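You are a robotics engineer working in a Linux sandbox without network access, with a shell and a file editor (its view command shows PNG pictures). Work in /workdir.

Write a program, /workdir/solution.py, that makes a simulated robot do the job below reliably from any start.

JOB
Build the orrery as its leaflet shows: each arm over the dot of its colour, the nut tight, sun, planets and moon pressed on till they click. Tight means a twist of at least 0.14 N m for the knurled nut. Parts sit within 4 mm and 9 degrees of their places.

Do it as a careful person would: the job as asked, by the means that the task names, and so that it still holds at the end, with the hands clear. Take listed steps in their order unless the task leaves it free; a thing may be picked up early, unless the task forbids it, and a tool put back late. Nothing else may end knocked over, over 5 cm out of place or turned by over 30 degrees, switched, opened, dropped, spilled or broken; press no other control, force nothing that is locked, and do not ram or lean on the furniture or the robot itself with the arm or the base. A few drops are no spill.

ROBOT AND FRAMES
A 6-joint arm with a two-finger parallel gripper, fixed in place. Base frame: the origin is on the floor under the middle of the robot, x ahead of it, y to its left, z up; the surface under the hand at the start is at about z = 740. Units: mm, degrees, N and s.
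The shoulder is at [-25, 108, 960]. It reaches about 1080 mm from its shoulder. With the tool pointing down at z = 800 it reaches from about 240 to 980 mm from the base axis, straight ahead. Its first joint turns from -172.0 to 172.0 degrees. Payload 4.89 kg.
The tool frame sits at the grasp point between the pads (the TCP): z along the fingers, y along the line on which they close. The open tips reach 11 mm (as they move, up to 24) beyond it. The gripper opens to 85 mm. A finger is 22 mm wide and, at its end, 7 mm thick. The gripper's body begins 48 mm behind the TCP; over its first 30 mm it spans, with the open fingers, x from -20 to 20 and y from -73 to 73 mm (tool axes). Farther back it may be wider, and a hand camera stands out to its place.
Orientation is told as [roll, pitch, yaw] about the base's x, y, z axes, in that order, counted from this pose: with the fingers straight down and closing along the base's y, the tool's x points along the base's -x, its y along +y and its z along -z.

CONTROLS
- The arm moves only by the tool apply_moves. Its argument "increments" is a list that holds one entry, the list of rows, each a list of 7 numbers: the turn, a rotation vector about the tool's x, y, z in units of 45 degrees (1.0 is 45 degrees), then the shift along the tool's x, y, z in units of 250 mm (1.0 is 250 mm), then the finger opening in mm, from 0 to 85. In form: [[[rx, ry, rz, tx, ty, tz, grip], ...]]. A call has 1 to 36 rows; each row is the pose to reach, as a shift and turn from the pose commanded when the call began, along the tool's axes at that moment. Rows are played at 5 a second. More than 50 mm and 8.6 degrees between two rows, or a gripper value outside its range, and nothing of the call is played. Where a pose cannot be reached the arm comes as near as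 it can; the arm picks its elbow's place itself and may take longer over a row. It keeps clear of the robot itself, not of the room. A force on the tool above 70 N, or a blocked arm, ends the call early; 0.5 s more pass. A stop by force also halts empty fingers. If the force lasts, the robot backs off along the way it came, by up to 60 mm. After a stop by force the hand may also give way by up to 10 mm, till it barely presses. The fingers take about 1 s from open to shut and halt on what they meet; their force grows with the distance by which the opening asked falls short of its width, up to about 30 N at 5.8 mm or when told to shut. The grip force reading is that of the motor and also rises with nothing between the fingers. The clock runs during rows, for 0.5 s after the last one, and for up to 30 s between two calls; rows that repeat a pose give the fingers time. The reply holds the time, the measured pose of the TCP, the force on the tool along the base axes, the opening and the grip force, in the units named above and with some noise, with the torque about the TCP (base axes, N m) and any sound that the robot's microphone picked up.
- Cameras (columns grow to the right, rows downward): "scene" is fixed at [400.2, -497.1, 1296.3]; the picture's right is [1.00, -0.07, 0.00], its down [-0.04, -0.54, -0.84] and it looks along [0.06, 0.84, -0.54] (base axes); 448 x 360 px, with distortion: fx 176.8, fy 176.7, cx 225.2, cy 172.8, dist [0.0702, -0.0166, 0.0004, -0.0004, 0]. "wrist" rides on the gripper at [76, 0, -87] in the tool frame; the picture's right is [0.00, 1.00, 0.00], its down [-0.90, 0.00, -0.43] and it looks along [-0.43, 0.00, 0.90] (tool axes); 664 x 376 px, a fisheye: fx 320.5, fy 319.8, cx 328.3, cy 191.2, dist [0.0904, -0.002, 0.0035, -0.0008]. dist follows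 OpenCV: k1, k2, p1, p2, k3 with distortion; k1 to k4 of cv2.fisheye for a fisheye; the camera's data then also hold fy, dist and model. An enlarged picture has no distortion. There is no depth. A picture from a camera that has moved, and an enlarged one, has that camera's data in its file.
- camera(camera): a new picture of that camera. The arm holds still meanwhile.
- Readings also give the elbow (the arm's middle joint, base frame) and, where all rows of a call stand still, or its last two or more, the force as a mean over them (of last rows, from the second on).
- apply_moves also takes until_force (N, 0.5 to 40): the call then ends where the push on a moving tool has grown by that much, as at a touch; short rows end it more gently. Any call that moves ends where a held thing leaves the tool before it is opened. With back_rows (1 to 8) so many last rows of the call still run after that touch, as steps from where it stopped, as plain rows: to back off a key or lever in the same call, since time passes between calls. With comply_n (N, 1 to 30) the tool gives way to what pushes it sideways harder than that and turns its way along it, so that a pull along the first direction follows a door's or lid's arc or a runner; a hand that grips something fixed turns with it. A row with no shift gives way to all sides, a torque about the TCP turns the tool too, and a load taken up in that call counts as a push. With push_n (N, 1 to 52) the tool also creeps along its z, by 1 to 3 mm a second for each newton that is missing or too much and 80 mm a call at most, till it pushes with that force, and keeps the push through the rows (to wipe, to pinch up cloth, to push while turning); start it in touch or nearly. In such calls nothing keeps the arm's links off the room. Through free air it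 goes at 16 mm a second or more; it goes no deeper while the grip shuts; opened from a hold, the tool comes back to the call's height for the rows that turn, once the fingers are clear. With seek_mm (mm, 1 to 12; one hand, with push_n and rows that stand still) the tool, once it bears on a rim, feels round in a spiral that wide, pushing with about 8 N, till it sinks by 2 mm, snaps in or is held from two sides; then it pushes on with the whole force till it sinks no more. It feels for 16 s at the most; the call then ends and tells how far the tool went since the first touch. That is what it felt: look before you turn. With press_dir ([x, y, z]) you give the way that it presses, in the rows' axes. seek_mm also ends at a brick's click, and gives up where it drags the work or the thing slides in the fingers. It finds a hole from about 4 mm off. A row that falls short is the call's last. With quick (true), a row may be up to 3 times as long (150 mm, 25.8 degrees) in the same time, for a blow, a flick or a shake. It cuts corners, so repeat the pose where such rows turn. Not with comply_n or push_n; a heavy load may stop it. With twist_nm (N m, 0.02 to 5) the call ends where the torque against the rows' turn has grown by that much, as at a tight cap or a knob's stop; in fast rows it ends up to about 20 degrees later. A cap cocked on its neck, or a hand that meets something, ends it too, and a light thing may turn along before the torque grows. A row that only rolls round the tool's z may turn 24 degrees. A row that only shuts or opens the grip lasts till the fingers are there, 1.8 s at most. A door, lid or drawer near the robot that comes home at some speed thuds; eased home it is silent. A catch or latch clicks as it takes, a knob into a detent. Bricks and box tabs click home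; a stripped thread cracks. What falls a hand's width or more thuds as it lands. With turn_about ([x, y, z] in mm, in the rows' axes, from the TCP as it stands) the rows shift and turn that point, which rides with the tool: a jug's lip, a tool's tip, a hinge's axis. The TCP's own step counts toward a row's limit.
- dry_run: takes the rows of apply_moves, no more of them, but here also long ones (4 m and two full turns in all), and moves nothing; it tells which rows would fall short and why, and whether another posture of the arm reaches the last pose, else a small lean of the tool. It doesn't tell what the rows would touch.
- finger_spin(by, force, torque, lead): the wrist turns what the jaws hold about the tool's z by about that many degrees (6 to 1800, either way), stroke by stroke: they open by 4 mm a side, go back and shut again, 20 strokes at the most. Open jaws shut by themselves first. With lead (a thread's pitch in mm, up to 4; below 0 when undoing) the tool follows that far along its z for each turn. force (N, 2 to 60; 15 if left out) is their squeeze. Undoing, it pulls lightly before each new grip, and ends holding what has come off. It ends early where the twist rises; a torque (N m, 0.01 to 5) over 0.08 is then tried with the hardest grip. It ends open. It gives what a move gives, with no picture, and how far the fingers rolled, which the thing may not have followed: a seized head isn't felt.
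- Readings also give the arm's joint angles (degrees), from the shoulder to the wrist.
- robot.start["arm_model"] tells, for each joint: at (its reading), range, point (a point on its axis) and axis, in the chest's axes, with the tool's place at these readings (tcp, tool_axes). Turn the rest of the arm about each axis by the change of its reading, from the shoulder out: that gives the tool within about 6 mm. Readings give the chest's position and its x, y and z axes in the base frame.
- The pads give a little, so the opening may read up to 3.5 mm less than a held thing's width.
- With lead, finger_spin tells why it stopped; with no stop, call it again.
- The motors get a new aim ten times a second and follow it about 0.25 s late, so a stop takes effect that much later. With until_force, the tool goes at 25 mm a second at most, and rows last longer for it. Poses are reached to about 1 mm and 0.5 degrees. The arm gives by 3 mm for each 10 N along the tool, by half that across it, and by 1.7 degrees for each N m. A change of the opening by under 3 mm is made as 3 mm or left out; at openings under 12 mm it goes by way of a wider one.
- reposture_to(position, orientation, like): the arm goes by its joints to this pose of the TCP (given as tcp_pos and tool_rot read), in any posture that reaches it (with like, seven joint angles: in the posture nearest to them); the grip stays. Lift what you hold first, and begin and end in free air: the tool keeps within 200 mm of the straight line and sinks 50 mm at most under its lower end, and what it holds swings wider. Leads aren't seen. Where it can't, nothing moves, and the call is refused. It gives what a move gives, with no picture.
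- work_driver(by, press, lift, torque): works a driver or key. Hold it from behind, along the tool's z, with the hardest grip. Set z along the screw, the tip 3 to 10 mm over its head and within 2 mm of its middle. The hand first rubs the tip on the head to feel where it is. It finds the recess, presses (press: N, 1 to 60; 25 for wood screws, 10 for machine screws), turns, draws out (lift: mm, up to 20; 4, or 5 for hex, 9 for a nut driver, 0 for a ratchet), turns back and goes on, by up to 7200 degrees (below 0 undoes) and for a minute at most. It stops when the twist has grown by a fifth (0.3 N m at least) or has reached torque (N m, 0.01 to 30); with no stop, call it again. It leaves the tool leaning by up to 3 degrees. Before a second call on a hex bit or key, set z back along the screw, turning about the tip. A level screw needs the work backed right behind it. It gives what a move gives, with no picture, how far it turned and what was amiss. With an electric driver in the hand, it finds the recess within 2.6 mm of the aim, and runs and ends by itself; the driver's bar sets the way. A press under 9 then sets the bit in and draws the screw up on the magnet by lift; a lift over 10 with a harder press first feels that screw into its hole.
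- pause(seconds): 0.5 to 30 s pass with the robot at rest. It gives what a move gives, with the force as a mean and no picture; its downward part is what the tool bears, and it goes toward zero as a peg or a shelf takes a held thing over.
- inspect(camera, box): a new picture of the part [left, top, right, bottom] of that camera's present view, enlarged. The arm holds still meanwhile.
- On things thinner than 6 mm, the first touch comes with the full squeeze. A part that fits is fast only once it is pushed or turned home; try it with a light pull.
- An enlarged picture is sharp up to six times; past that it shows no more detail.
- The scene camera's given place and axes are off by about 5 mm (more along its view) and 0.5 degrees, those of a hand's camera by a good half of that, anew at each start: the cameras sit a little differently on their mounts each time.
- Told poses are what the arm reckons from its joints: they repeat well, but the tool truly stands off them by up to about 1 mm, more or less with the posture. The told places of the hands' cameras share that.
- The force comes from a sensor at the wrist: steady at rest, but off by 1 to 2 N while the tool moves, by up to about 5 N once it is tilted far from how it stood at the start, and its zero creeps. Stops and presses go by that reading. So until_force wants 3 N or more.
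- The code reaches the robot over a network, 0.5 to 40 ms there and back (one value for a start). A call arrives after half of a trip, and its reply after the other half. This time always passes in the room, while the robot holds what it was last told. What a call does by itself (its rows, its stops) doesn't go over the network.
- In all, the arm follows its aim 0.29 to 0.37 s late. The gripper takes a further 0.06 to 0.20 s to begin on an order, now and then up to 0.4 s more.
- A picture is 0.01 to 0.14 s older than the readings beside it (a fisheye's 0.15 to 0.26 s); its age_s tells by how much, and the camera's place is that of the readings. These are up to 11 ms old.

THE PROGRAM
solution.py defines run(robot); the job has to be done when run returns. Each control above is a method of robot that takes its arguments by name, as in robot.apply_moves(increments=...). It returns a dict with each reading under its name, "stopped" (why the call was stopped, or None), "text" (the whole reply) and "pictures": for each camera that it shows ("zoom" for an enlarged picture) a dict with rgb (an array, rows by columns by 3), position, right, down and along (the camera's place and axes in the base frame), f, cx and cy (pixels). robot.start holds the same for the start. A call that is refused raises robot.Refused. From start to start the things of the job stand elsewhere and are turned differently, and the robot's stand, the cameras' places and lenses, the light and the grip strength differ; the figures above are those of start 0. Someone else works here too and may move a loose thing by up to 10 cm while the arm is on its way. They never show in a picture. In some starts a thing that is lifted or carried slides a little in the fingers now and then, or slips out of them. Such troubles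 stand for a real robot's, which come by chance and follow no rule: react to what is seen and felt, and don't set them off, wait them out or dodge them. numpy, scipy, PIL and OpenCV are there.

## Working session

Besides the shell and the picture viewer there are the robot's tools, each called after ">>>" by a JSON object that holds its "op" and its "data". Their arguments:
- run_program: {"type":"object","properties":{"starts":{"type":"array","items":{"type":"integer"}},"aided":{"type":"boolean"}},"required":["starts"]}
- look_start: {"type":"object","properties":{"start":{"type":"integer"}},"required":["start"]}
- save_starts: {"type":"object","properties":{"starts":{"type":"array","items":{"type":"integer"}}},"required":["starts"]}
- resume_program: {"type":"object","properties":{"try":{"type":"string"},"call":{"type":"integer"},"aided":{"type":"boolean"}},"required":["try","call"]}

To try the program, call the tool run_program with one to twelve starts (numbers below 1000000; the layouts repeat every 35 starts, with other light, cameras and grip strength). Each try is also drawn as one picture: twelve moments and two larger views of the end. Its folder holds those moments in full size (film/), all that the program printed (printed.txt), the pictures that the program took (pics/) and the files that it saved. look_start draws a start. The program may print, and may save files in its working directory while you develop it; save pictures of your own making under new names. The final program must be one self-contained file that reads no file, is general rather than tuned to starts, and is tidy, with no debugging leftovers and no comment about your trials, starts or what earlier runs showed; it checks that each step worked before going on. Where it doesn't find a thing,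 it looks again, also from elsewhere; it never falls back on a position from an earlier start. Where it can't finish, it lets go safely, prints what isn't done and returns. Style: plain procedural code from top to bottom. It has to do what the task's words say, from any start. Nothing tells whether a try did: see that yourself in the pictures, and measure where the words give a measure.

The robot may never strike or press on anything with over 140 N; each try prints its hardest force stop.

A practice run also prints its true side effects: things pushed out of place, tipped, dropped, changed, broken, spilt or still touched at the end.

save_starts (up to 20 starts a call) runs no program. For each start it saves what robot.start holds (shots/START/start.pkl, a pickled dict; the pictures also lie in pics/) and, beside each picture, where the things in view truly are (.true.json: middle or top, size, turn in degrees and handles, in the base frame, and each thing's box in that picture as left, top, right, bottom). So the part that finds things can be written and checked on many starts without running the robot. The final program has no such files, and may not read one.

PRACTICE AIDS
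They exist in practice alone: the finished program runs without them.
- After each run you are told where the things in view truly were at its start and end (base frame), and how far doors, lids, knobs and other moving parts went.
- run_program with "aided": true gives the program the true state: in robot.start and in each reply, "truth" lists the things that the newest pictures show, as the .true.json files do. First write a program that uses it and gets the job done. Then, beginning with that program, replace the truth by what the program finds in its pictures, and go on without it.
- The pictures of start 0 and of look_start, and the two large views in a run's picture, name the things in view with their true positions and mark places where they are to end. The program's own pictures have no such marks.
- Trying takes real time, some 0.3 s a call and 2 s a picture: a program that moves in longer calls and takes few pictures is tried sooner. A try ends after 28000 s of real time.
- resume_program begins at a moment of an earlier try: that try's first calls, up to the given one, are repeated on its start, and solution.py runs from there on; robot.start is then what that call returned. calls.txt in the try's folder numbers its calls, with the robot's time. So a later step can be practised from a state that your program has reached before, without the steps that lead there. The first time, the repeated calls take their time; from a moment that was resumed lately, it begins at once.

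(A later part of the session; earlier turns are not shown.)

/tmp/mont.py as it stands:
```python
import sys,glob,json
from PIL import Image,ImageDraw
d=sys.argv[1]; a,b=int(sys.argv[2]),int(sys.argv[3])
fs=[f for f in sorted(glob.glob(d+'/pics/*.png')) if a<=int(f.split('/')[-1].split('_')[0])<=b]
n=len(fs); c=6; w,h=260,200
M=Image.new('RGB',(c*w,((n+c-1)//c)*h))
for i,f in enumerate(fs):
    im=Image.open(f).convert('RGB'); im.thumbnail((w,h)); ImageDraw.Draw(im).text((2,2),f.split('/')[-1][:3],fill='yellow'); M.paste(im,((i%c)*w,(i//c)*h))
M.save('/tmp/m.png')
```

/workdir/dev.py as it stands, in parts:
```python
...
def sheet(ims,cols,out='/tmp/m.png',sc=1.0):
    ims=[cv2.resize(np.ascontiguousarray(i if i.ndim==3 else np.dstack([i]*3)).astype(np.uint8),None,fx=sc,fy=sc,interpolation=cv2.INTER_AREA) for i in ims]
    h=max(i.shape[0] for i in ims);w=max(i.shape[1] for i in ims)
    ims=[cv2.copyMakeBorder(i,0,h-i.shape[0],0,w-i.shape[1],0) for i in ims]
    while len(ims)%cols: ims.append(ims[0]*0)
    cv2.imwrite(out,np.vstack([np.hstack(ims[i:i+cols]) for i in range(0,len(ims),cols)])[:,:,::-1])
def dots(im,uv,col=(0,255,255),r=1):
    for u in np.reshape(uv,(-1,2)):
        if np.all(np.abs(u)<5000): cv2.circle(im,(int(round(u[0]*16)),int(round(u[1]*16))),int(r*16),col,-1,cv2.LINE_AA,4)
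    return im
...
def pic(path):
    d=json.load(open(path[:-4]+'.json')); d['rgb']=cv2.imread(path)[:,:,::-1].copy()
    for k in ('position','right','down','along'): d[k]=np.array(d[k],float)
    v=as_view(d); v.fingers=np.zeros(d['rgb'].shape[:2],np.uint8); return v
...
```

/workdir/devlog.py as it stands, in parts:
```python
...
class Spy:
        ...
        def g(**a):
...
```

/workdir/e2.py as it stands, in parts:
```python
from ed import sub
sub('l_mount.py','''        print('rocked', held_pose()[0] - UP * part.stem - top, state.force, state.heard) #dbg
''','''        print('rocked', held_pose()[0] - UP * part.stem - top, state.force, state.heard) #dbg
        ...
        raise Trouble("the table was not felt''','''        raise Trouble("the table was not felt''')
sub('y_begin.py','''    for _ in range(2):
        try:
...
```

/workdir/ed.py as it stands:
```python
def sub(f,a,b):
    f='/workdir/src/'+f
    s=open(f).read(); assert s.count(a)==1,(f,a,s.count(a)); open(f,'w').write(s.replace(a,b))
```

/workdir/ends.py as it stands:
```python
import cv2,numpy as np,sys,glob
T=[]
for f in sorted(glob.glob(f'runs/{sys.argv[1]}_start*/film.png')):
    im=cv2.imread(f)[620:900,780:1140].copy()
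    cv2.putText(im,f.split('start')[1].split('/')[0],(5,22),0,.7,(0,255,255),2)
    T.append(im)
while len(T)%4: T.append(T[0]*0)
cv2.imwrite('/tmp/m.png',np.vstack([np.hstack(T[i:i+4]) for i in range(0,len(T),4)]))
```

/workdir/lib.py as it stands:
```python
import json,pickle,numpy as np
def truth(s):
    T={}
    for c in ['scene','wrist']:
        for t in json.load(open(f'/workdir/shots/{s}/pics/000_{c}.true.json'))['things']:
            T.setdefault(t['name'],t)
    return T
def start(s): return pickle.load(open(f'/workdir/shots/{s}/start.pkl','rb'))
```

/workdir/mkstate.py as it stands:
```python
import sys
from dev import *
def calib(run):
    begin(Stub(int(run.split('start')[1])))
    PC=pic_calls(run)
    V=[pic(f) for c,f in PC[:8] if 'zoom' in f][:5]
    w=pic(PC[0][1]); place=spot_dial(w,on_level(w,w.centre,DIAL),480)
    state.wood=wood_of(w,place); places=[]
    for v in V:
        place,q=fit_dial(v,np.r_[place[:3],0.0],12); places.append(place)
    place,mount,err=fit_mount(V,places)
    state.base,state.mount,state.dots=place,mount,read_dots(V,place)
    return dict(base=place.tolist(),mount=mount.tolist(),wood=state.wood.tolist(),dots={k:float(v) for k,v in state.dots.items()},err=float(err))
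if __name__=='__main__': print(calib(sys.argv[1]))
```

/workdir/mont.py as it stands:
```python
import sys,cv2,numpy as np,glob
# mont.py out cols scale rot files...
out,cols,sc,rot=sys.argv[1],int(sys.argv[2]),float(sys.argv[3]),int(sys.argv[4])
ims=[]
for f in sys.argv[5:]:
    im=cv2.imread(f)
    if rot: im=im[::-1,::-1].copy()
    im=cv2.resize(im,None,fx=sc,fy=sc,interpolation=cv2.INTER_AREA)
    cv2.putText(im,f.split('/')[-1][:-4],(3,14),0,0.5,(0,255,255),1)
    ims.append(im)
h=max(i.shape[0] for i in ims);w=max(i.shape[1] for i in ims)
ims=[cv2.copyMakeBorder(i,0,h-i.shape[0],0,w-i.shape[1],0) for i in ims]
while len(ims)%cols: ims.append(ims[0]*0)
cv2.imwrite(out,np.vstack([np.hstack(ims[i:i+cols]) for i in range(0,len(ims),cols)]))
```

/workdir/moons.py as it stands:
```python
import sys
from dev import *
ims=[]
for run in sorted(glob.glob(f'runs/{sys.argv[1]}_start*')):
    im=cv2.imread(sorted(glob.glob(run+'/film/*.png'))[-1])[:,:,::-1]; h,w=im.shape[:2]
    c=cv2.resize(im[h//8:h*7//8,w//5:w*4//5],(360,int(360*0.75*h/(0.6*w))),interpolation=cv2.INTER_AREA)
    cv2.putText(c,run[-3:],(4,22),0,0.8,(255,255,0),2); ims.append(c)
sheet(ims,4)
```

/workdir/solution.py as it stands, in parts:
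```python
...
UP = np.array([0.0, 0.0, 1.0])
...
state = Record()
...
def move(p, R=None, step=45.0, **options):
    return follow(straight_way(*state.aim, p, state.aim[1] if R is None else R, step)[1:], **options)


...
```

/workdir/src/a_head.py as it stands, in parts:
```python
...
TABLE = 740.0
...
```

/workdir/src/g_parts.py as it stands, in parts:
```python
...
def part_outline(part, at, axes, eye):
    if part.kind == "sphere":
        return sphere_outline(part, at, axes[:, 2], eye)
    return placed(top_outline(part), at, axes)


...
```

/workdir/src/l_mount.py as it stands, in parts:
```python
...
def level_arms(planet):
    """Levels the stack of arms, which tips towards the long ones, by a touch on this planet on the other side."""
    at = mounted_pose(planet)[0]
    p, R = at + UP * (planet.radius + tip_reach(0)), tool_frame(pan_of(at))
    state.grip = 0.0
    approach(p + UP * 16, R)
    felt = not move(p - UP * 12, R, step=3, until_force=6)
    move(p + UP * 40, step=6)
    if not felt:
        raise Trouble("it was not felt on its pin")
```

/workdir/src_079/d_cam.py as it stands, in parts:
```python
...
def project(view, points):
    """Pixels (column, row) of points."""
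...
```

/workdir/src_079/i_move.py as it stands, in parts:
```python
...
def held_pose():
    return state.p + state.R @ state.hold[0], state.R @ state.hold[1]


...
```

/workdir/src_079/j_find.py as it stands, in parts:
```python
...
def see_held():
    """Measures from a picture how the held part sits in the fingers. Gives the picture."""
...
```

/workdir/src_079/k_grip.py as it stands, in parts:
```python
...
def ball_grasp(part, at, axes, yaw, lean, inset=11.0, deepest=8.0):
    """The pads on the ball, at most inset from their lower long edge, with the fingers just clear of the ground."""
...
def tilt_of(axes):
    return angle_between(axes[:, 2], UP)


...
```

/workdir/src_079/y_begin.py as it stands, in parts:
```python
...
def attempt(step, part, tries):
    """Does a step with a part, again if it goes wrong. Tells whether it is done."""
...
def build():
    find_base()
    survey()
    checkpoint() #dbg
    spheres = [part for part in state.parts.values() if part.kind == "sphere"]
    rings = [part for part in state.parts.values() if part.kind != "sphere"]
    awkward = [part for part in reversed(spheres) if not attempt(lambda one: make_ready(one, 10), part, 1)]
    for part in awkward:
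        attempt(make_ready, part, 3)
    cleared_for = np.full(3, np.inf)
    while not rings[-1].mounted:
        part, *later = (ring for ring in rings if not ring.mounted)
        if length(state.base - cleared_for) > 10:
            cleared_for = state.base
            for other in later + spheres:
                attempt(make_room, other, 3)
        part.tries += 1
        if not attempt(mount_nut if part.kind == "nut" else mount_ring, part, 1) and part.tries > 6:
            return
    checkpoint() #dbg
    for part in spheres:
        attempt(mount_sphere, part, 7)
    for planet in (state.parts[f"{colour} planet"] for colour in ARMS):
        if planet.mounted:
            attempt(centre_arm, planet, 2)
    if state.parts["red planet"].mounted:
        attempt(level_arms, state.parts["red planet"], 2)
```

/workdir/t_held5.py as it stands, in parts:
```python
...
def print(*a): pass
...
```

```bash
cd /workdir && cat > t_e.py <<'E'
from ed import sub
sub('l_mount.py','move(p - UP * 12, R, step=3, until_force=6)','move(p - UP * 20, R, step=3, until_force=13)')
sub('y_begin.py','''    if state.parts["red planet"].mounted:
        attempt(level_arms, state.parts["red planet"], 2)
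''','''    for planet in (state.parts[f"{colour} planet"] for colour in ("red", "green", "black")):
        if planet.mounted:
            attempt(level_arms, planet, 2)
''')
E
python3 t_e.py && python3 build.py final && python3 lint.py && cp solution.py final_085.py && rm -rf src_085 && cp -r src src_085; diff final_079.py solution.py
```

```text
unused top ['run'] dups []
dial_outline unused ['view'] undefined [] shadows []
attrs never read {'blur'}
2384 lines; >120: 0 >130: 0
   ? 2328 print(f"Setting down: {trouble}.")
   ? 2343 print(f"{part.name.capitalize()}: {trouble}.")
   ? 2382 print(f"Stopped: {trouble}.")
   ? 2384 print("Not mounted: " + ", ".join(missing) + "." if missing else "The orrery is built.")
29,32c29,32
< # The spheres: colour and radius of the ball.
< SPHERES = {"black planet": ("black", 7.0), "green planet": ("green", 10.0), "moon": ("white", 6.0),
<            "blue planet": ("blue", 10.5), "red planet": ("red", 8.0), "orange planet": ("orange", 15.0),
<            "purple planet": ("purple", 11.0), "sun": ("yellow", 18.0)}
---
> # The spheres: colour and radius of the ball, and how far its pin sags with the arm under a light push.
> SPHERES = {"black planet": ("black", 7.0, 2.0), "green planet": ("green", 10.0, 2.2), "moon": ("white", 6.0, 4.4),
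>            "blue planet": ("blue", 10.5, 3.0), "red planet": ("red", 8.0, 1.4), "orange planet": ("orange", 15.0, 3.0),
>            "purple planet": ("purple", 11.0, 2.0), "sun": ("yellow", 18.0, 0.0)}
680c680
<     colour, radius = SPHERES[name]
---
>     colour, radius, sag = SPHERES[name]
684c684
<                   sleeve=sleeve, brim=brim, shape=np.vstack(shape))
---
>                   sleeve=sleeve, brim=brim, sag=sag, shape=np.vstack(shape))
2026a2027
> ARM_SPRING = 3.5            # How far a pin comes up again after a light push.
2170a2172,2176
> def sagged_height(part):
>     """The height of the top of a sphere's pin under a light push."""
>     return pin_place(part)[2] - part.sag
> 
> 
2182c2188
<     The pin sags under the push, so a sleeve that seems only just down may be jammed: it is lifted and set on again.
---
>     The pin sags under the push, so a sleeve that seems nearly down may be jammed: it is lifted and set on again.
2184,2185c2190,2191
<     def depth():
<         return top[2] - (held_pose()[0][2] - part.stem)
---
>     def depth(level=top[2]):
>         return level - (held_pose()[0][2] - part.stem)
2188c2194
<     for enough in PIN_LENGTH + np.array([1, 0.5, 0, -0.5, -1.5]):
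---
>     for short in (1, 1.5, 2, 2.5, 3.5):
2200c2206
<         if "snap" in state.heard or depth() > enough:
---
>         if "snap" in state.heard or -short < depth(sagged_height(part)) - PIN_LENGTH < 6:
2204a2211,2219
> def set_on_pin(part, top):
>     """A pin that stands high in its arm's play swings down and outwards at the first touch, so it is met halfway."""
>     axes = swing(held_pose()[1][:, 2], UP) @ held_pose()[1]
>     drop = max(top[2] - sagged_height(part) - ARM_SPRING, 0.0)
>     outwards = unit(at_height(pin_place(part), 0) - at_height(state.base, 0)) * (PIN_GIVE + 0.3 * drop)
>     move(*pose_for(state.hold, top + outwards + UP * (part.stem + 3), axes), step=14)
>     work_onto_pin(part, top - UP * drop)
> 
> 
2251,2253d2265
<     axes = swing(held_pose()[1][:, 2], UP) @ held_pose()[1]
<     outwards = unit(at_height(pin_place(part), 0) - at_height(state.base, 0))
<     move(*pose_for(state.hold, top + outwards * PIN_GIVE + UP * (part.stem + 3), axes), step=14)
2255c2267
<     work_onto_pin(part, top)
---
>     set_on_pin(part, top)
2290c2302
<     felt = not move(p - UP * 12, R, step=3, until_force=6)
---
>     felt = not move(p - UP * 20, R, step=3, until_force=13)
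2359,2360c2371,2373
<     if state.parts["red planet"].mounted:
<         attempt(level_arms, state.parts["red planet"], 2)
---
>     for planet in (state.parts[f"{colour} planet"] for colour in ("red", "green", "black")):
>         if planet.mounted:
>             attempt(level_arms, planet, 2)
```

>>> {"op": "run_program", "data": {"starts": [328,334,336,338,341,343,346,362]}}

```text
start 328: the program ran to its end; ended at 1810 s after 702 calls; force stops 0; side effects: none; picture: runs/085_start328/film.png
truly, at the start (base frame, mm): orrery base middle [698.0, 267.0, 812.0], turned -49.0 degrees; gear wheel middle [759.0, 151.0, 745.0], turned -33.0 degrees; purple arm middle [580.0, 386.0, 786.0], turned 39.0 degrees; orange arm middle [485.0, 481.0, 780.0], turned 73.0 degrees; red arm middle [464.0, 174.0, 774.0], turned 147.0 degrees; blue arm middle [558.0, 439.0, 768.0], turned 48.0 degrees; green arm middle [523.0, 256.0, 762.0], turned -134.0 degrees; black arm middle [636.0, 96.0, 756.0], turned -88.0 degrees; purple planet middle [760.0, 115.0, 758.0], turned 153.0 degrees; orange planet middle [978.0, 62.0, 753.0], turned 171.0 degrees; red planet middle [1086.0, 93.0, 747.0], turned -142.0 degrees; blue planet middle [790.0, 402.0, 749.0], turned -86.0 degrees; white moon middle [855.0, 232.0, 746.0], turned -136.0 degrees; green planet middle [803.0, 29.0, 748.0], turned 36.0 degrees; knurled nut middle [1054.0, 103.0, 746.0], turned -62.0 degrees; yellow sun middle [602.0, 171.0, 756.0], turned 146.0 degrees
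truly, at the end (base frame, mm): orrery base middle [698.0, 267.0, 812.0], turned -49.0 degrees; gear wheel middle [698.0, 267.0, 785.0], turned 70.0 degrees; purple arm middle [722.0, 333.0, 836.0], turned 71.0 degrees; orange arm middle [738.0, 221.0, 841.0], turned -49.0 degrees; red arm middle [650.0, 257.0, 848.0], turned -169.0 degrees; blue arm middle [753.0, 277.0, 853.0], turned 11.0 degrees; green arm middle [677.0, 292.0, 860.0], turned 131.0 degrees; black arm middle [690.0, 243.0, 866.0], turned -109.0 degrees; purple planet middle [746.0, 401.0, 889.0], turned -38.0 degrees; orange planet middle [779.0, 174.0, 892.0], turned 148.0 degrees; red planet middle [599.0, 247.0, 887.0], turned -136.0 degrees; blue planet middle [782.0, 282.0, 888.0], turned -105.0 degrees; green planet middle [654.0, 318.0, 888.0], turned 176.0 degrees; black planet middle [681.0, 217.0, 885.0], turned -4.0 degrees; knurled nut middle [698.0, 267.0, 869.0], turned -110.0 degrees; yellow sun middle [698.0, 267.0, 898.0], turned 66.0 degrees
The orrery is built.

start 334: the program ran to its end; ended at 1990 s after 770 calls; force stops 0; side effects: none; picture: runs/085_start334/film.png
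truly, at the start (base frame, mm): orrery base middle [699.0, 282.0, 812.0], turned -45.0 degrees; gear wheel middle [795.0, 407.0, 745.0], turned 8.0 degrees; purple arm middle [588.0, 394.0, 786.0], turned 45.0 degrees; orange arm middle [457.0, 428.0, 780.0], turned 56.0 degrees; red arm middle [663.0, 571.0, 774.0], turned 76.0 degrees; blue arm middle [559.0, 436.0, 768.0], turned 41.0 degrees; green arm middle [579.0, 226.0, 762.0], turned -28.0 degrees; black arm middle [751.0, 474.0, 756.0], turned -141.0 degrees; purple planet middle [860.0, 226.0, 755.0], turned -159.0 degrees; orange planet middle [1000.0, 248.0, 753.0], turned -56.0 degrees; red planet middle [833.0, 397.0, 747.0], turned 24.0 degrees; blue planet middle [796.0, -11.0, 749.0], turned -36.0 degrees; green planet middle [696.0, 93.0, 748.0], turned 56.0 degrees; black planet middle [905.0, 55.0, 752.0], turned -135.0 degrees; knurled nut middle [649.0, 82.0, 746.0], turned -137.0 degrees; yellow sun middle [985.0, 81.0, 756.0], turned -68.0 degrees
truly, at the end (base frame, mm): orrery base middle [699.0, 282.0, 812.0], turned -45.0 degrees; gear wheel middle [699.0, 282.0, 785.0], turned 14.0 degrees; purple arm middle [718.0, 349.0, 836.0], turned 74.0 degrees; orange arm middle [741.0, 239.0, 841.0], turned -46.0 degrees; red arm middle [652.0, 269.0, 848.0], turned -165.0 degrees; blue arm middle [753.0, 295.0, 853.0], turned 14.0 degrees; green arm middle [676.0, 305.0, 860.0], turned 135.0 degrees; black arm middle [693.0, 258.0, 866.0], turned -105.0 degrees; purple planet middle [738.0, 418.0, 889.0], turned -140.0 degrees; orange planet middle [785.0, 194.0, 892.0], turned -142.0 degrees; red planet middle [601.0, 255.0, 887.0], turned -92.0 degrees; blue planet middle [782.0,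 302.0, 888.0], turned 22.0 degrees; green planet middle [651.0, 330.0, 888.0], turned 158.0 degrees; black planet middle [686.0, 232.0, 885.0], turned 48.0 degrees; knurled nut middle [699.0, 282.0, 869.0], turned -118.0 degrees; yellow sun middle [699.0, 282.0, 898.0], turned 90.0 degrees
Sun: it is hemmed in, so others go first.
Orange planet: the orange planet is no longer in the fingers.
Red planet: it is hemmed in, so others go first.
Moon: the moon is no longer in the fingers.
Black planet: it is hemmed in, so others go first.
Moon: the moon is no longer in the fingers.
Black planet: the hand met something on its way down.
Gear: the gear is no longer in the fingers.
Nut: the nut is no longer in the fingers.
The orrery is built.

start 336: the program ran to its end; ended at 1818 s after 727 calls; force stops 0; side effects: none; picture: runs/085_start336/film.png
truly, at the start (base frame, mm): orrery base middle [721.0, 205.0, 812.0], turned -45.0 degrees; gear wheel middle [813.0, 292.0, 745.0], turned -136.0 degrees; purple arm middle [582.0, 315.0, 786.0], turned 38.0 degrees; orange arm middle [492.0, 202.0, 780.0], turned -65.0 degrees; red arm middle [505.0, 484.0, 774.0], turned 83.0 degrees; blue arm middle [620.0, 502.0, 768.0], turned -49.0 degrees; green arm middle [720.0, 365.0, 762.0], turned -44.0 degrees; black arm middle [643.0, 293.0, 756.0], turned -139.0 degrees; purple planet middle [645.0, 41.0, 755.0], turned -36.0 degrees; orange planet middle [827.0, -65.0, 753.0], turned -75.0 degrees; red planet middle [835.0, 342.0, 749.0], turned 157.0 degrees; blue planet middle [1003.0, 134.0, 761.0], turned -139.0 degrees; white moon middle [861.0, 136.0, 746.0], turned -136.0 degrees; green planet middle [746.0, 35.0, 748.0], turned -158.0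 degrees; black planet middle [956.0, 142.0, 758.0], turned 14.0 degrees; knurled nut middle [747.0, -25.0, 746.0], turned 53.0 degrees
truly, at the end (base frame, mm): orrery base middle [721.0, 205.0, 812.0], turned -45.0 degrees; gear wheel middle [722.0, 205.0, 785.0], turned -165.0 degrees; purple arm middle [740.0, 272.0, 836.0], turned 74.0 degrees; orange arm middle [765.0, 163.0, 841.0], turned -45.0 degrees; red arm middle [674.0, 192.0, 848.0], turned -164.0 degrees; blue arm middle [775.0, 219.0, 853.0], turned 15.0 degrees; green arm middle [698.0, 228.0, 860.0], turned 135.0 degrees; black arm middle [715.0, 181.0, 866.0], turned -104.0 degrees; purple planet middle [760.0, 342.0, 889.0], turned -154.0 degrees; orange planet middle [809.0, 119.0, 892.0], turned 180.0 degrees; red planet middle [624.0, 177.0, 887.0], turned 40.0 degrees; blue planet middle [804.0, 227.0, 887.0], turned -99.0 degrees; white moon middle [835.0, 235.0, 882.0], turned -173.0 degrees; green planet middle [673.0, 253.0, 889.0], turned 143.0 degrees; black planet middle [709.0, 155.0, 885.0], turned 13.0 degrees; knurled nut middle [721.0, 205.0, 869.0], turned 74.0 degrees
Red planet: the arm cannot get there.
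Blue planet: it is hemmed in, so others go first.
Black planet: it is hemmed in, so others go first.
Green arm: the green arm is no longer in the fingers.
Green arm: the green arm is no longer in the fingers.
The orrery is built.

start 338: the program ran to its end; ended at 2297 s after 876 calls; force stops 0; side effects: none; picture: runs/085_start338/film.png
truly, at the start (base frame, mm): orrery base middle [650.0, 276.0, 812.0], turned -45.0 degrees; gear wheel middle [523.0, 113.0, 745.0], turned 1.0 degrees; purple arm middle [442.0, 245.0, 786.0], turned 162.0 degrees; orange arm middle [430.0, 500.0, 780.0], turned 30.0 degrees; red arm middle [503.0, 630.0, 774.0], turned 175.0 degrees; blue arm middle [557.0, 359.0, 768.0], turned 52.0 degrees; green arm middle [625.0, 454.0, 762.0], turned -50.0 degrees; black arm middle [787.0, 225.0, 756.0], turned -138.0 degrees; purple planet middle [654.0, 79.0, 755.0], turned -20.0 degrees; orange planet middle [894.0, 241.0, 753.0], turned -144.0 degrees; red planet middle [541.0, 152.0, 747.0], turned -98.0 degrees; blue planet middle [619.0, 155.0, 749.0], turned 21.0 degrees; white moon middle [697.0, 125.0, 746.0], turned 63.0 degrees; green planet middle [761.0, 364.0, 748.0], turned -152.0 degrees; black planet middle [815.0, 345.0, 746.0], turned -91.0 degrees; knurled nut middle [736.0, 158.0, 746.0], turned 19.0 degrees
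truly, at the end (base frame, mm): orrery base middle [651.0, 276.0, 812.0], turned -45.0 degrees; gear wheel middle [651.0, 276.0, 785.0], turned -45.0 degrees; purple arm middle [669.0, 343.0, 836.0], turned 75.0 degrees; orange arm middle [693.0, 233.0, 841.0], turned -45.0 degrees; red arm middle [603.0, 262.0, 848.0], turned -165.0 degrees; blue arm middle [704.0, 289.0, 853.0], turned 15.0 degrees; green arm middle [627.0, 298.0, 860.0], turned 137.0 degrees; black arm middle [644.0, 251.0, 866.0], turned -104.0 degrees; purple planet middle [688.0, 413.0, 889.0], turned -104.0 degrees; orange planet middle [737.0, 188.0, 892.0], turned 6.0 degrees; red planet middle [553.0, 249.0, 887.0], turned -64.0 degrees; blue planet middle [733.0, 297.0, 888.0], turned 61.0 degrees; white moon middle [764.0, 305.0, 883.0], turned 98.0 degrees; green planet middle [601.0, 322.0, 888.0], turned -11.0 degrees; black planet middle [638.0, 225.0, 885.0], turned -133.0 degrees; knurled nut middle [651.0, 276.0, 869.0], turned -106.0 degrees
Sun: it is hemmed in, so others go first.
Moon: the moon is no longer in the fingers.
Black planet: the fingers did not close on the black planet.
Blue planet: the blue planet is no longer in the fingers.
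Purple planet: the purple planet did not slide down its pin.
The orrery is built.

start 341: the program ran to its end; ended at 1868 s after 735 calls; force stops 0; side effects: none; picture: runs/085_start341/film.png
truly, at the start (base frame, mm): orrery base middle [615.0, 311.0, 812.0], turned -45.0 degrees; gear wheel middle [528.0, 153.0, 745.0], turned -157.0 degrees; purple arm middle [522.0, 404.0, 786.0], turned 43.0 degrees; orange arm middle [408.0, 214.0, 780.0], turned -40.0 degrees; red arm middle [463.0, 629.0, 774.0], turned -125.0 degrees; blue arm middle [540.0, 515.0, 768.0], turned 47.0 degrees; green arm middle [691.0, 477.0, 762.0], turned 145.0 degrees; black arm middle [401.0, 463.0, 756.0], turned -117.0 degrees; purple planet middle [771.0, 187.0, 767.0], turned 77.0 degrees; orange planet middle [615.0, 116.0, 753.0], turned 86.0 degrees; red planet middle [852.0, 268.0, 758.0], turned -59.0 degrees; blue planet middle [519.0, 143.0, 758.0], turned -46.0 degrees; white moon middle [685.0, 15.0, 746.0], turned 75.0 degrees; green planet middle [774.0, 399.0, 748.0], turned -71.0 degrees; black planet middle [720.0, 244.0, 746.0], turned -109.0 degrees; knurled nut middle [799.0, 334.0, 746.0], turned -148.0 degrees
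truly, at the end (base frame, mm): orrery base middle [615.0, 311.0, 812.0], turned -45.0 degrees; gear wheel middle [616.0, 311.0, 785.0], turned -108.0 degrees; purple arm middle [634.0, 379.0, 836.0], turned 74.0 degrees; orange arm middle [658.0, 269.0, 841.0], turned -45.0 degrees; red arm middle [568.0, 298.0, 848.0], turned -164.0 degrees; blue arm middle [669.0, 325.0, 853.0], turned 15.0 degrees; green arm middle [593.0, 335.0, 860.0], turned 135.0 degrees; black arm middle [609.0, 287.0, 866.0], turned -105.0 degrees; purple planet middle [653.0, 448.0, 889.0], turned -23.0 degrees; orange planet middle [703.0, 225.0, 892.0], turned 19.0 degrees; red planet middle [518.0, 283.0, 887.0], turned -130.0 degrees; blue planet middle [698.0, 332.0, 888.0], turned 79.0 degrees; green planet middle [568.0, 360.0, 888.0], turned 131.0 degrees; black planet middle [602.0, 261.0, 885.0], turned 156.0 degrees; knurled nut middle [615.0, 311.0, 869.0], turned -149.0 degrees; yellow sun middle [615.0, 311.0, 898.0], turned 88.0 degrees
Red planet: it is hemmed in, so others go first.
Black planet: the black planet did not slide down its pin.
Setting down: something stands where the part was to be set down.
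Setting down: something stands where the part was to be set down.
Setting down: something stands where the part was to be set down.
Setting down: something stands where the part was to be set down.
The orrery is built.

start 343: the program ran to its end; ended at 1915 s after 732 calls; force stops 0; side effects: none; picture: runs/085_start343/film.png
truly, at the start (base frame, mm): orrery base middle [652.0, 357.0, 812.0], turned -41.0 degrees; gear wheel middle [699.0, 517.0, 745.0], turned 45.0 degrees; purple arm middle [515.0, 462.0, 786.0], turned 40.0 degrees; orange arm middle [424.0, 529.0, 780.0], turned 41.0 degrees; red arm middle [494.0, 676.0, 774.0], turned 94.0 degrees; blue arm middle [515.0, 550.0, 768.0], turned -136.0 degrees; green arm middle [542.0, 212.0, 762.0], turned 2.0 degrees; black arm middle [442.0, 289.0, 756.0], turned 179.0 degrees; purple planet middle [798.0, 387.0, 755.0], turned -24.0 degrees; orange planet middle [711.0, 192.0, 753.0], turned -54.0 degrees; blue planet middle [958.0, 184.0, 749.0], turned -44.0 degrees; white moon middle [537.0, 416.0, 746.0], turned 82.0 degrees; green planet middle [719.0, 271.0, 748.0], turned -26.0 degrees; knurled nut middle [1017.0, 218.0, 746.0], turned 132.0 degrees; yellow sun middle [849.0, 142.0, 761.0], turned -131.0 degrees; green candle middle [184.0, 467.0, 795.0], turned -45.0 degrees
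truly, at the end (base frame, mm): orrery base middle [669.0, 407.0, 812.0], turned -39.0 degrees; gear wheel middle [669.0, 407.0, 785.0], turned -159.0 degrees; purple arm middle [681.0, 476.0, 836.0], turned 81.0 degrees; orange arm middle [716.0, 369.0, 841.0], turned -39.0 degrees; red arm middle [623.0, 389.0, 848.0], turned -159.0 degrees; blue arm middle [721.0, 427.0, 853.0], turned 21.0 degrees; green arm middle [644.0, 428.0, 860.0], turned 141.0 degrees; black arm middle [666.0, 383.0, 866.0], turned -99.0 degrees; purple planet middle [693.0, 547.0, 889.0], turned -123.0 degrees; orange planet middle [764.0, 330.0, 892.0], turned 3.0 degrees; red planet middle [575.0, 370.0, 887.0], turned 126.0 degrees; blue planet middle [749.0, 437.0, 888.0], turned -94.0 degrees; white moon middle [779.0, 449.0, 883.0], turned -158.0 degrees; green planet middle [617.0, 450.0, 888.0], turned 72.0 degrees; black planet middle [661.0, 355.0, 884.0], turned 55.0 degrees; knurled nut middle [669.0, 407.0, 869.0], turned 100.0 degrees
Sun: it is hemmed in, so others go first.
Red planet: it is hemmed in, so others go first.
The orrery is built.

start 346: the program ran to its end; ended at 1999 s after 762 calls; force stops 0; side effects: none; picture: runs/085_start346/film.png
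truly, at the start (base frame, mm): orrery base middle [670.0, 261.0, 812.0], turned -48.0 degrees; gear wheel middle [634.0, -69.0, 745.0], turned -24.0 degrees; purple arm middle [460.0, 233.0, 786.0], turned -45.0 degrees; orange arm middle [292.0, 305.0, 780.0], turned -139.0 degrees; red arm middle [469.0, 643.0, 774.0], turned -144.0 degrees; blue arm middle [444.0, 436.0, 768.0], turned 22.0 degrees; green arm middle [614.0, 426.0, 762.0], turned -38.0 degrees; black arm middle [582.0, 366.0, 756.0], turned -75.0 degrees; purple planet middle [612.0, 117.0, 755.0], turned -64.0 degrees; orange planet middle [721.0, 49.0, 753.0], turned 3.0 degrees; red planet middle [929.0, 81.0, 747.0], turned 107.0 degrees; blue planet middle [961.0, 182.0, 749.0], turned -60.0 degrees; white moon middle [706.0, 118.0, 746.0], turned 31.0 degrees; green planet middle [750.0, 400.0, 748.0], turned 17.0 degrees; black planet middle [514.0, 277.0, 746.0], turned -77.0 degrees; knurled nut middle [918.0, 242.0, 746.0], turned -155.0 degrees
truly, at the end (base frame, mm): orrery base middle [670.0, 261.0, 812.0], turned -48.0 degrees; gear wheel middle [670.0, 261.0, 785.0], turned 132.0 degrees; purple arm middle [692.0, 327.0, 836.0], turned 72.0 degrees; orange arm middle [710.0, 216.0, 841.0], turned -48.0 degrees; red arm middle [622.0, 250.0, 848.0], turned -168.0 degrees; blue arm middle [724.0, 272.0, 853.0], turned 12.0 degrees; green arm middle [648.0, 285.0, 860.0], turned 132.0 degrees; black arm middle [662.0, 237.0, 866.0], turned -108.0 degrees; purple planet middle [715.0, 396.0, 889.0], turned -164.0 degrees; orange planet middle [752.0, 169.0, 892.0], turned -172.0 degrees; red planet middle [571.0, 239.0, 887.0], turned -20.0 degrees; blue planet middle [753.0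, 277.0, 888.0], turned 59.0 degrees; white moon middle [785.0, 284.0, 883.0], turned -97.0 degrees; green planet middle [625.0, 311.0, 888.0], turned 36.0 degrees; black planet middle [654.0, 211.0, 885.0], turned -134.0 degrees; knurled nut middle [670.0, 261.0, 869.0], turned 120.0 degrees
Moon: the fingers did not close on the moon.
Moon: the fingers did not close on the moon.
Moon: the fingers did not close on the moon.
The orrery is built.

start 362: the program ran to its end; ended at 1902 s after 719 calls; force stops 0; side effects: none; picture: runs/085_start362/film.png
truly, at the start (base frame, mm): orrery base middle [721.0, 205.0, 812.0], turned -45.0 degrees; gear wheel middle [594.0, 25.0, 745.0], turned 41.0 degrees; purple arm middle [594.0, 320.0, 786.0], turned 50.0 degrees; orange arm middle [664.0, 471.0, 780.0], turned -7.0 degrees; red arm middle [525.0, 533.0, 774.0], turned 2.0 degrees; blue arm middle [533.0, 361.0, 768.0], turned 33.0 degrees; green arm middle [620.0, 141.0, 762.0], turned 123.0 degrees; black arm middle [500.0, 167.0, 756.0], turned 166.0 degrees; purple planet middle [855.0, 5.0, 767.0], turned -49.0 degrees; orange planet middle [671.0, 63.0, 753.0], turned -40.0 degrees; red planet middle [648.0, 276.0, 747.0], turned -58.0 degrees; blue planet middle [881.0, 104.0, 761.0], turned -51.0 degrees; white moon middle [712.0, 365.0, 746.0], turned 167.0 degrees; green planet middle [602.0, 7.0, 757.0], turned 116.0 degrees; knurled nut middle [870.0, 210.0, 746.0], turned -131.0 degrees; yellow sun middle [1012.0, 51.0, 756.0], turned -28.0 degrees
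truly, at the end (base frame, mm): orrery base middle [721.0, 205.0, 812.0], turned -45.0 degrees; gear wheel middle [721.0, 205.0, 785.0], turned -101.0 degrees; purple arm middle [740.0, 272.0, 836.0], turned 75.0 degrees; orange arm middle [764.0, 162.0, 841.0], turned -45.0 degrees; red arm middle [674.0, 191.0, 848.0], turned -165.0 degrees; blue arm middle [775.0, 219.0, 853.0], turned 14.0 degrees; green arm middle [699.0, 228.0, 860.0], turned 135.0 degrees; black arm middle [715.0, 181.0, 866.0], turned -105.0 degrees; purple planet middle [759.0, 342.0, 889.0], turned -72.0 degrees; orange planet middle [808.0, 118.0, 892.0], turned 56.0 degrees; red planet middle [624.0, 177.0, 887.0], turned 58.0 degrees; blue planet middle [804.0, 226.0, 887.0], turned -134.0 degrees; white moon middle [835.0, 234.0, 882.0], turned -139.0 degrees; green planet middle [674.0, 253.0, 888.0], turned 104.0 degrees; black planet middle [708.0, 154.0, 885.0], turned 35.0 degrees; knurled nut middle [721.0, 205.0, 869.0], turned -176.0 degrees
Purple planet: it is hemmed in, so others go first.
Blue planet: it is hemmed in, so others go first.
The orrery is built.
```

```bash
cd /workdir; python3 moons.py 085; cp /tmp/m.png /tmp/m1.png; python3 ends.py 085; cp /tmp/m.png /tmp/m2.png; python3 - <<'E'
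import glob
fs=sorted(glob.glob('runs/085_start341/pics/*.png')); print(' '.join(f.split('/')[-1][:3] for f in fs if int(f.split('/')[-1][:3])>440))
E
python3 /tmp/mont.py runs/085_start341 470 580
```

```text
453 455 457 459 465 467 469 471 498 504 509 514 519 521 528 530 533 547 550 556 559 561 585 587 594 596 598 605 607 614 616 619 636 638 644 646 648 666 668 674 676 678 698 700 707 709 711 727 729 735 737 739
```

View /tmp/m2.png

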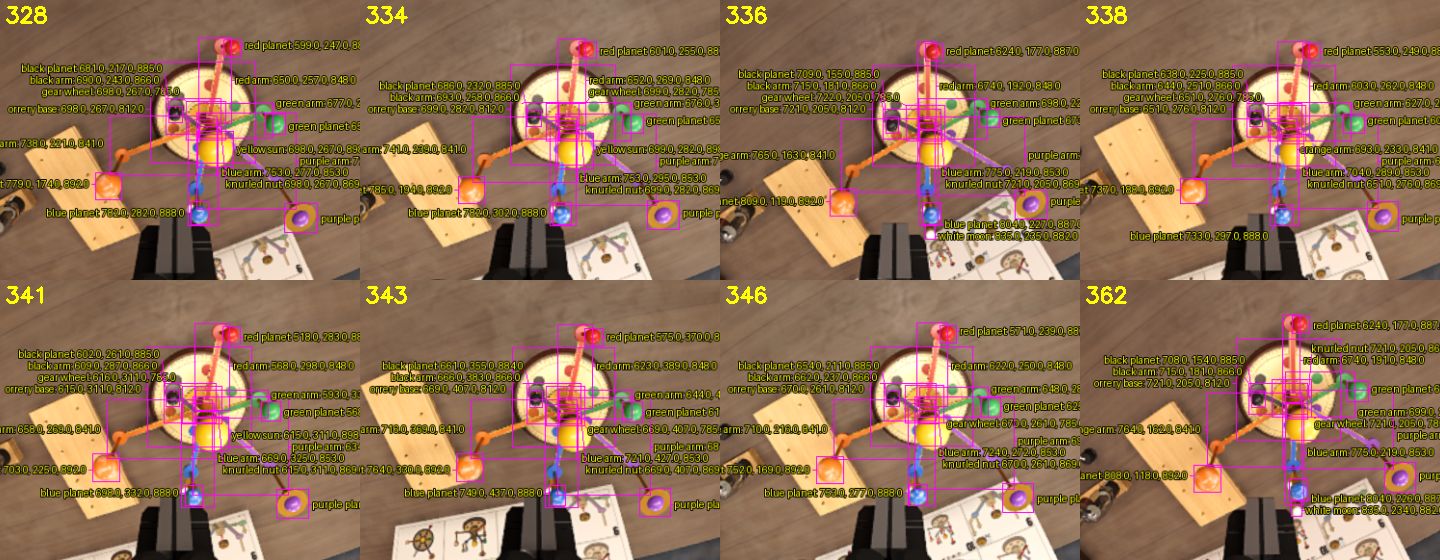

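View /tmp/m.png

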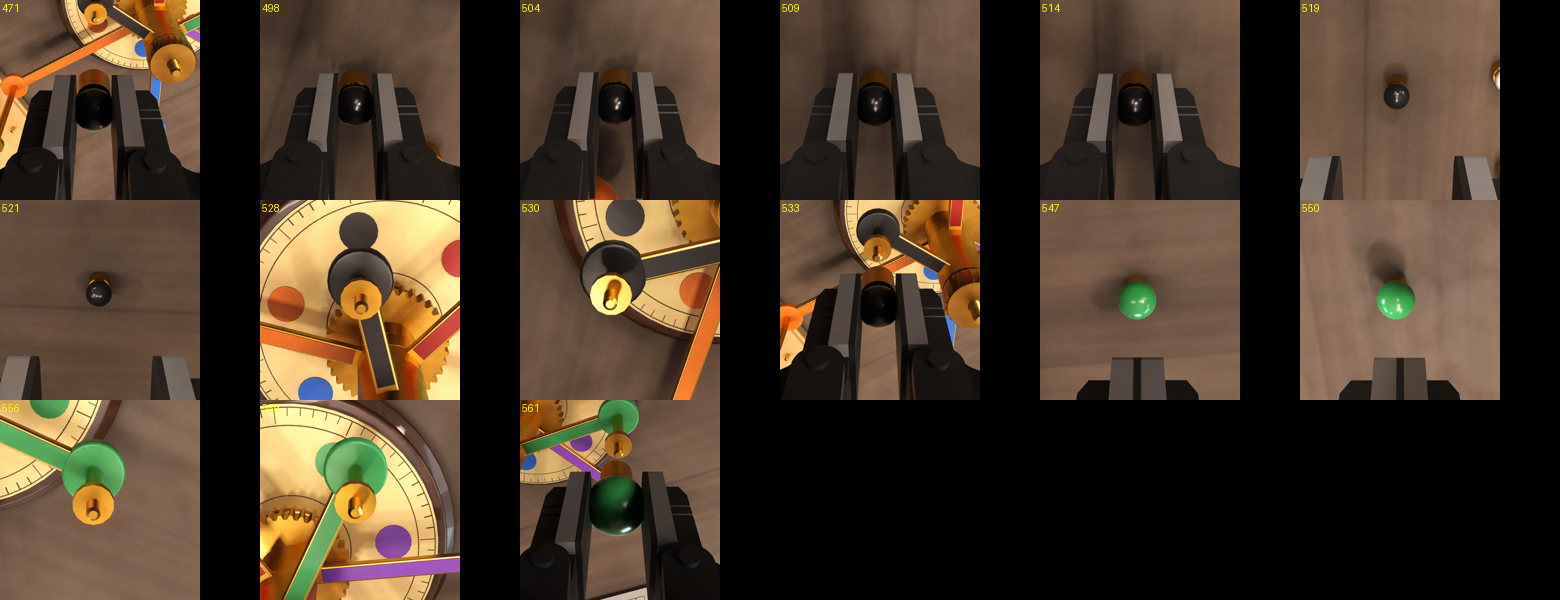

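View /tmp/m1.png

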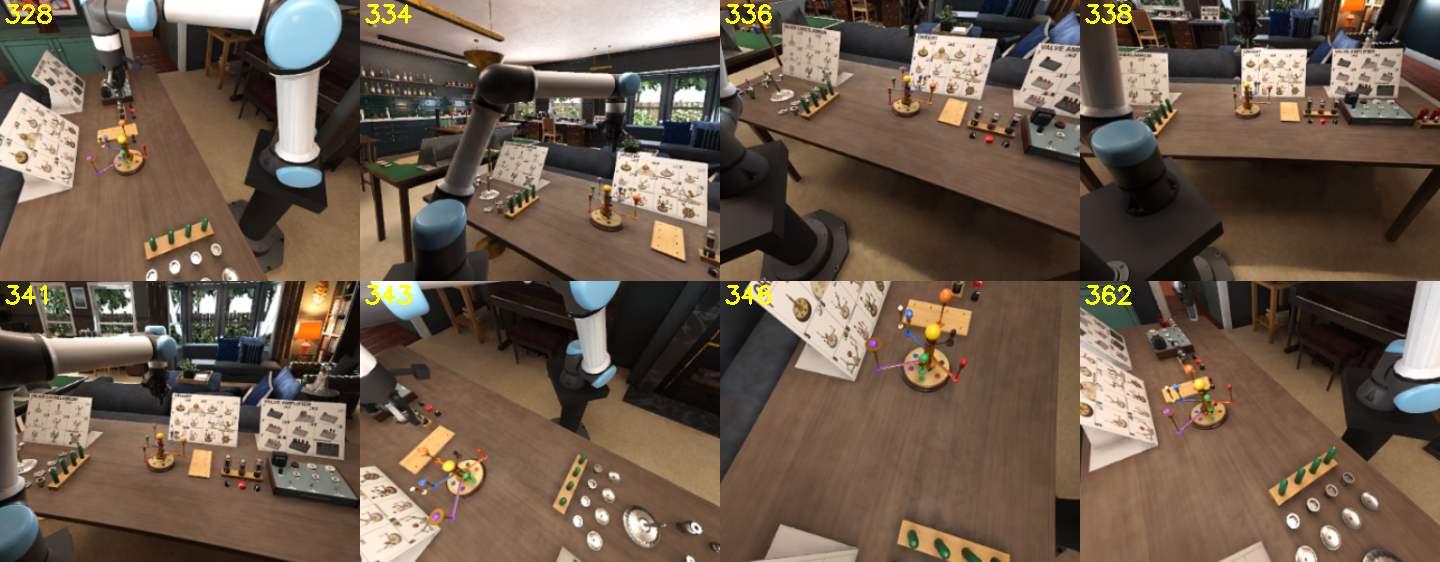

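```bash
cd /workdir && cat > t_g.py <<'E'
import dev
from dev import *
from mkstate import calib
def held_view(path,width):
    v=pic(path); del v.fingers
    axes=np.array([v.told["right"], v.told["down"], v.told["along"]]).T
    u,_,w=np.linalg.svd(axes@state.lens.axes.T); R=u@w
    state.R=v.R=R; state.p=v.p=v.told['position']-R@state.lens.eye; state.width=v.width=width
    return v
def nominal(part):
    lean=np.degrees(np.arcsin(state.R[2,0]))
    at=np.array([600,200,TABLE+part.stem]); g=ball_grasp(part,at,np.eye(3),0,min((0,18,-18,-32,-42),key=lambda l:abs(l-lean)))
    return g.R.T@(at-g.p),g.R.T
if __name__=='__main__':
    run='runs/085_start341'; calib(run)
    part=state.held=state.parts['black planet']; ims=[]
    for n in (469,471,498,504,509,514,533):
        v=held_view(f'{run}/pics/{n}_zoom.png',13.3); dev.close_view=lambda *a: v
        if n in (469,471,533): state.hold=nominal(part)
        see_held(); print(n,state.hold[0]-nominal(part)[0],tilt_of(held_pose()[1]))
        o=part_outline(part,*held_pose(),v.eye); ims.append(dots(v.rgb.copy(),project(v,o[o[:,6]>0,:3]))[150:480,170:500])
    sheet(ims,4)
E
python3 t_g.py
```

```text
held fits [46.3  46.3  36.18 90.27]
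slid 0.636343470325017 0.5853033153968966
469 [-0.51 -0.17 -0.37] 0.5262332982326412
held fits [47.49 47.49 25.98 92.23]
slid 0.6488913096531757 0.6098691123425115
471 [-0.52 -0.2  -0.38] 0.6590691855782361
held fits [93.75 93.75 59.92 72.41]
slid 0.028611345116892874 1.160872480107365
498 [-0.55 -0.15 -0.4 ] 3.8498909792153255
held fits [91.16 91.16 64.29 93.38]
slid 0.05216102096584517 0.5575512924327366
504 [-0.59 -0.14 -0.43] 4.3710135001625705
held fits [93.33 93.33 57.3  93.33]
slid -0.0022397018965725915 0.8656293928587522
509 [-0.59 -0.17 -0.43] 6.323759720270617
held fits [93.33 93.33 52.83 91.11]
slid 0.01793498336558112 0.7635407098655248
514 [-0.6  -0.17 -0.44] 5.887933383610042
held fits [90.2  90.2  74.69 90.38]
slid 0.22269896224031452 0.7931660258929057
533 [-0.18 -0.09 -0.13] 0.7400702476232789
```

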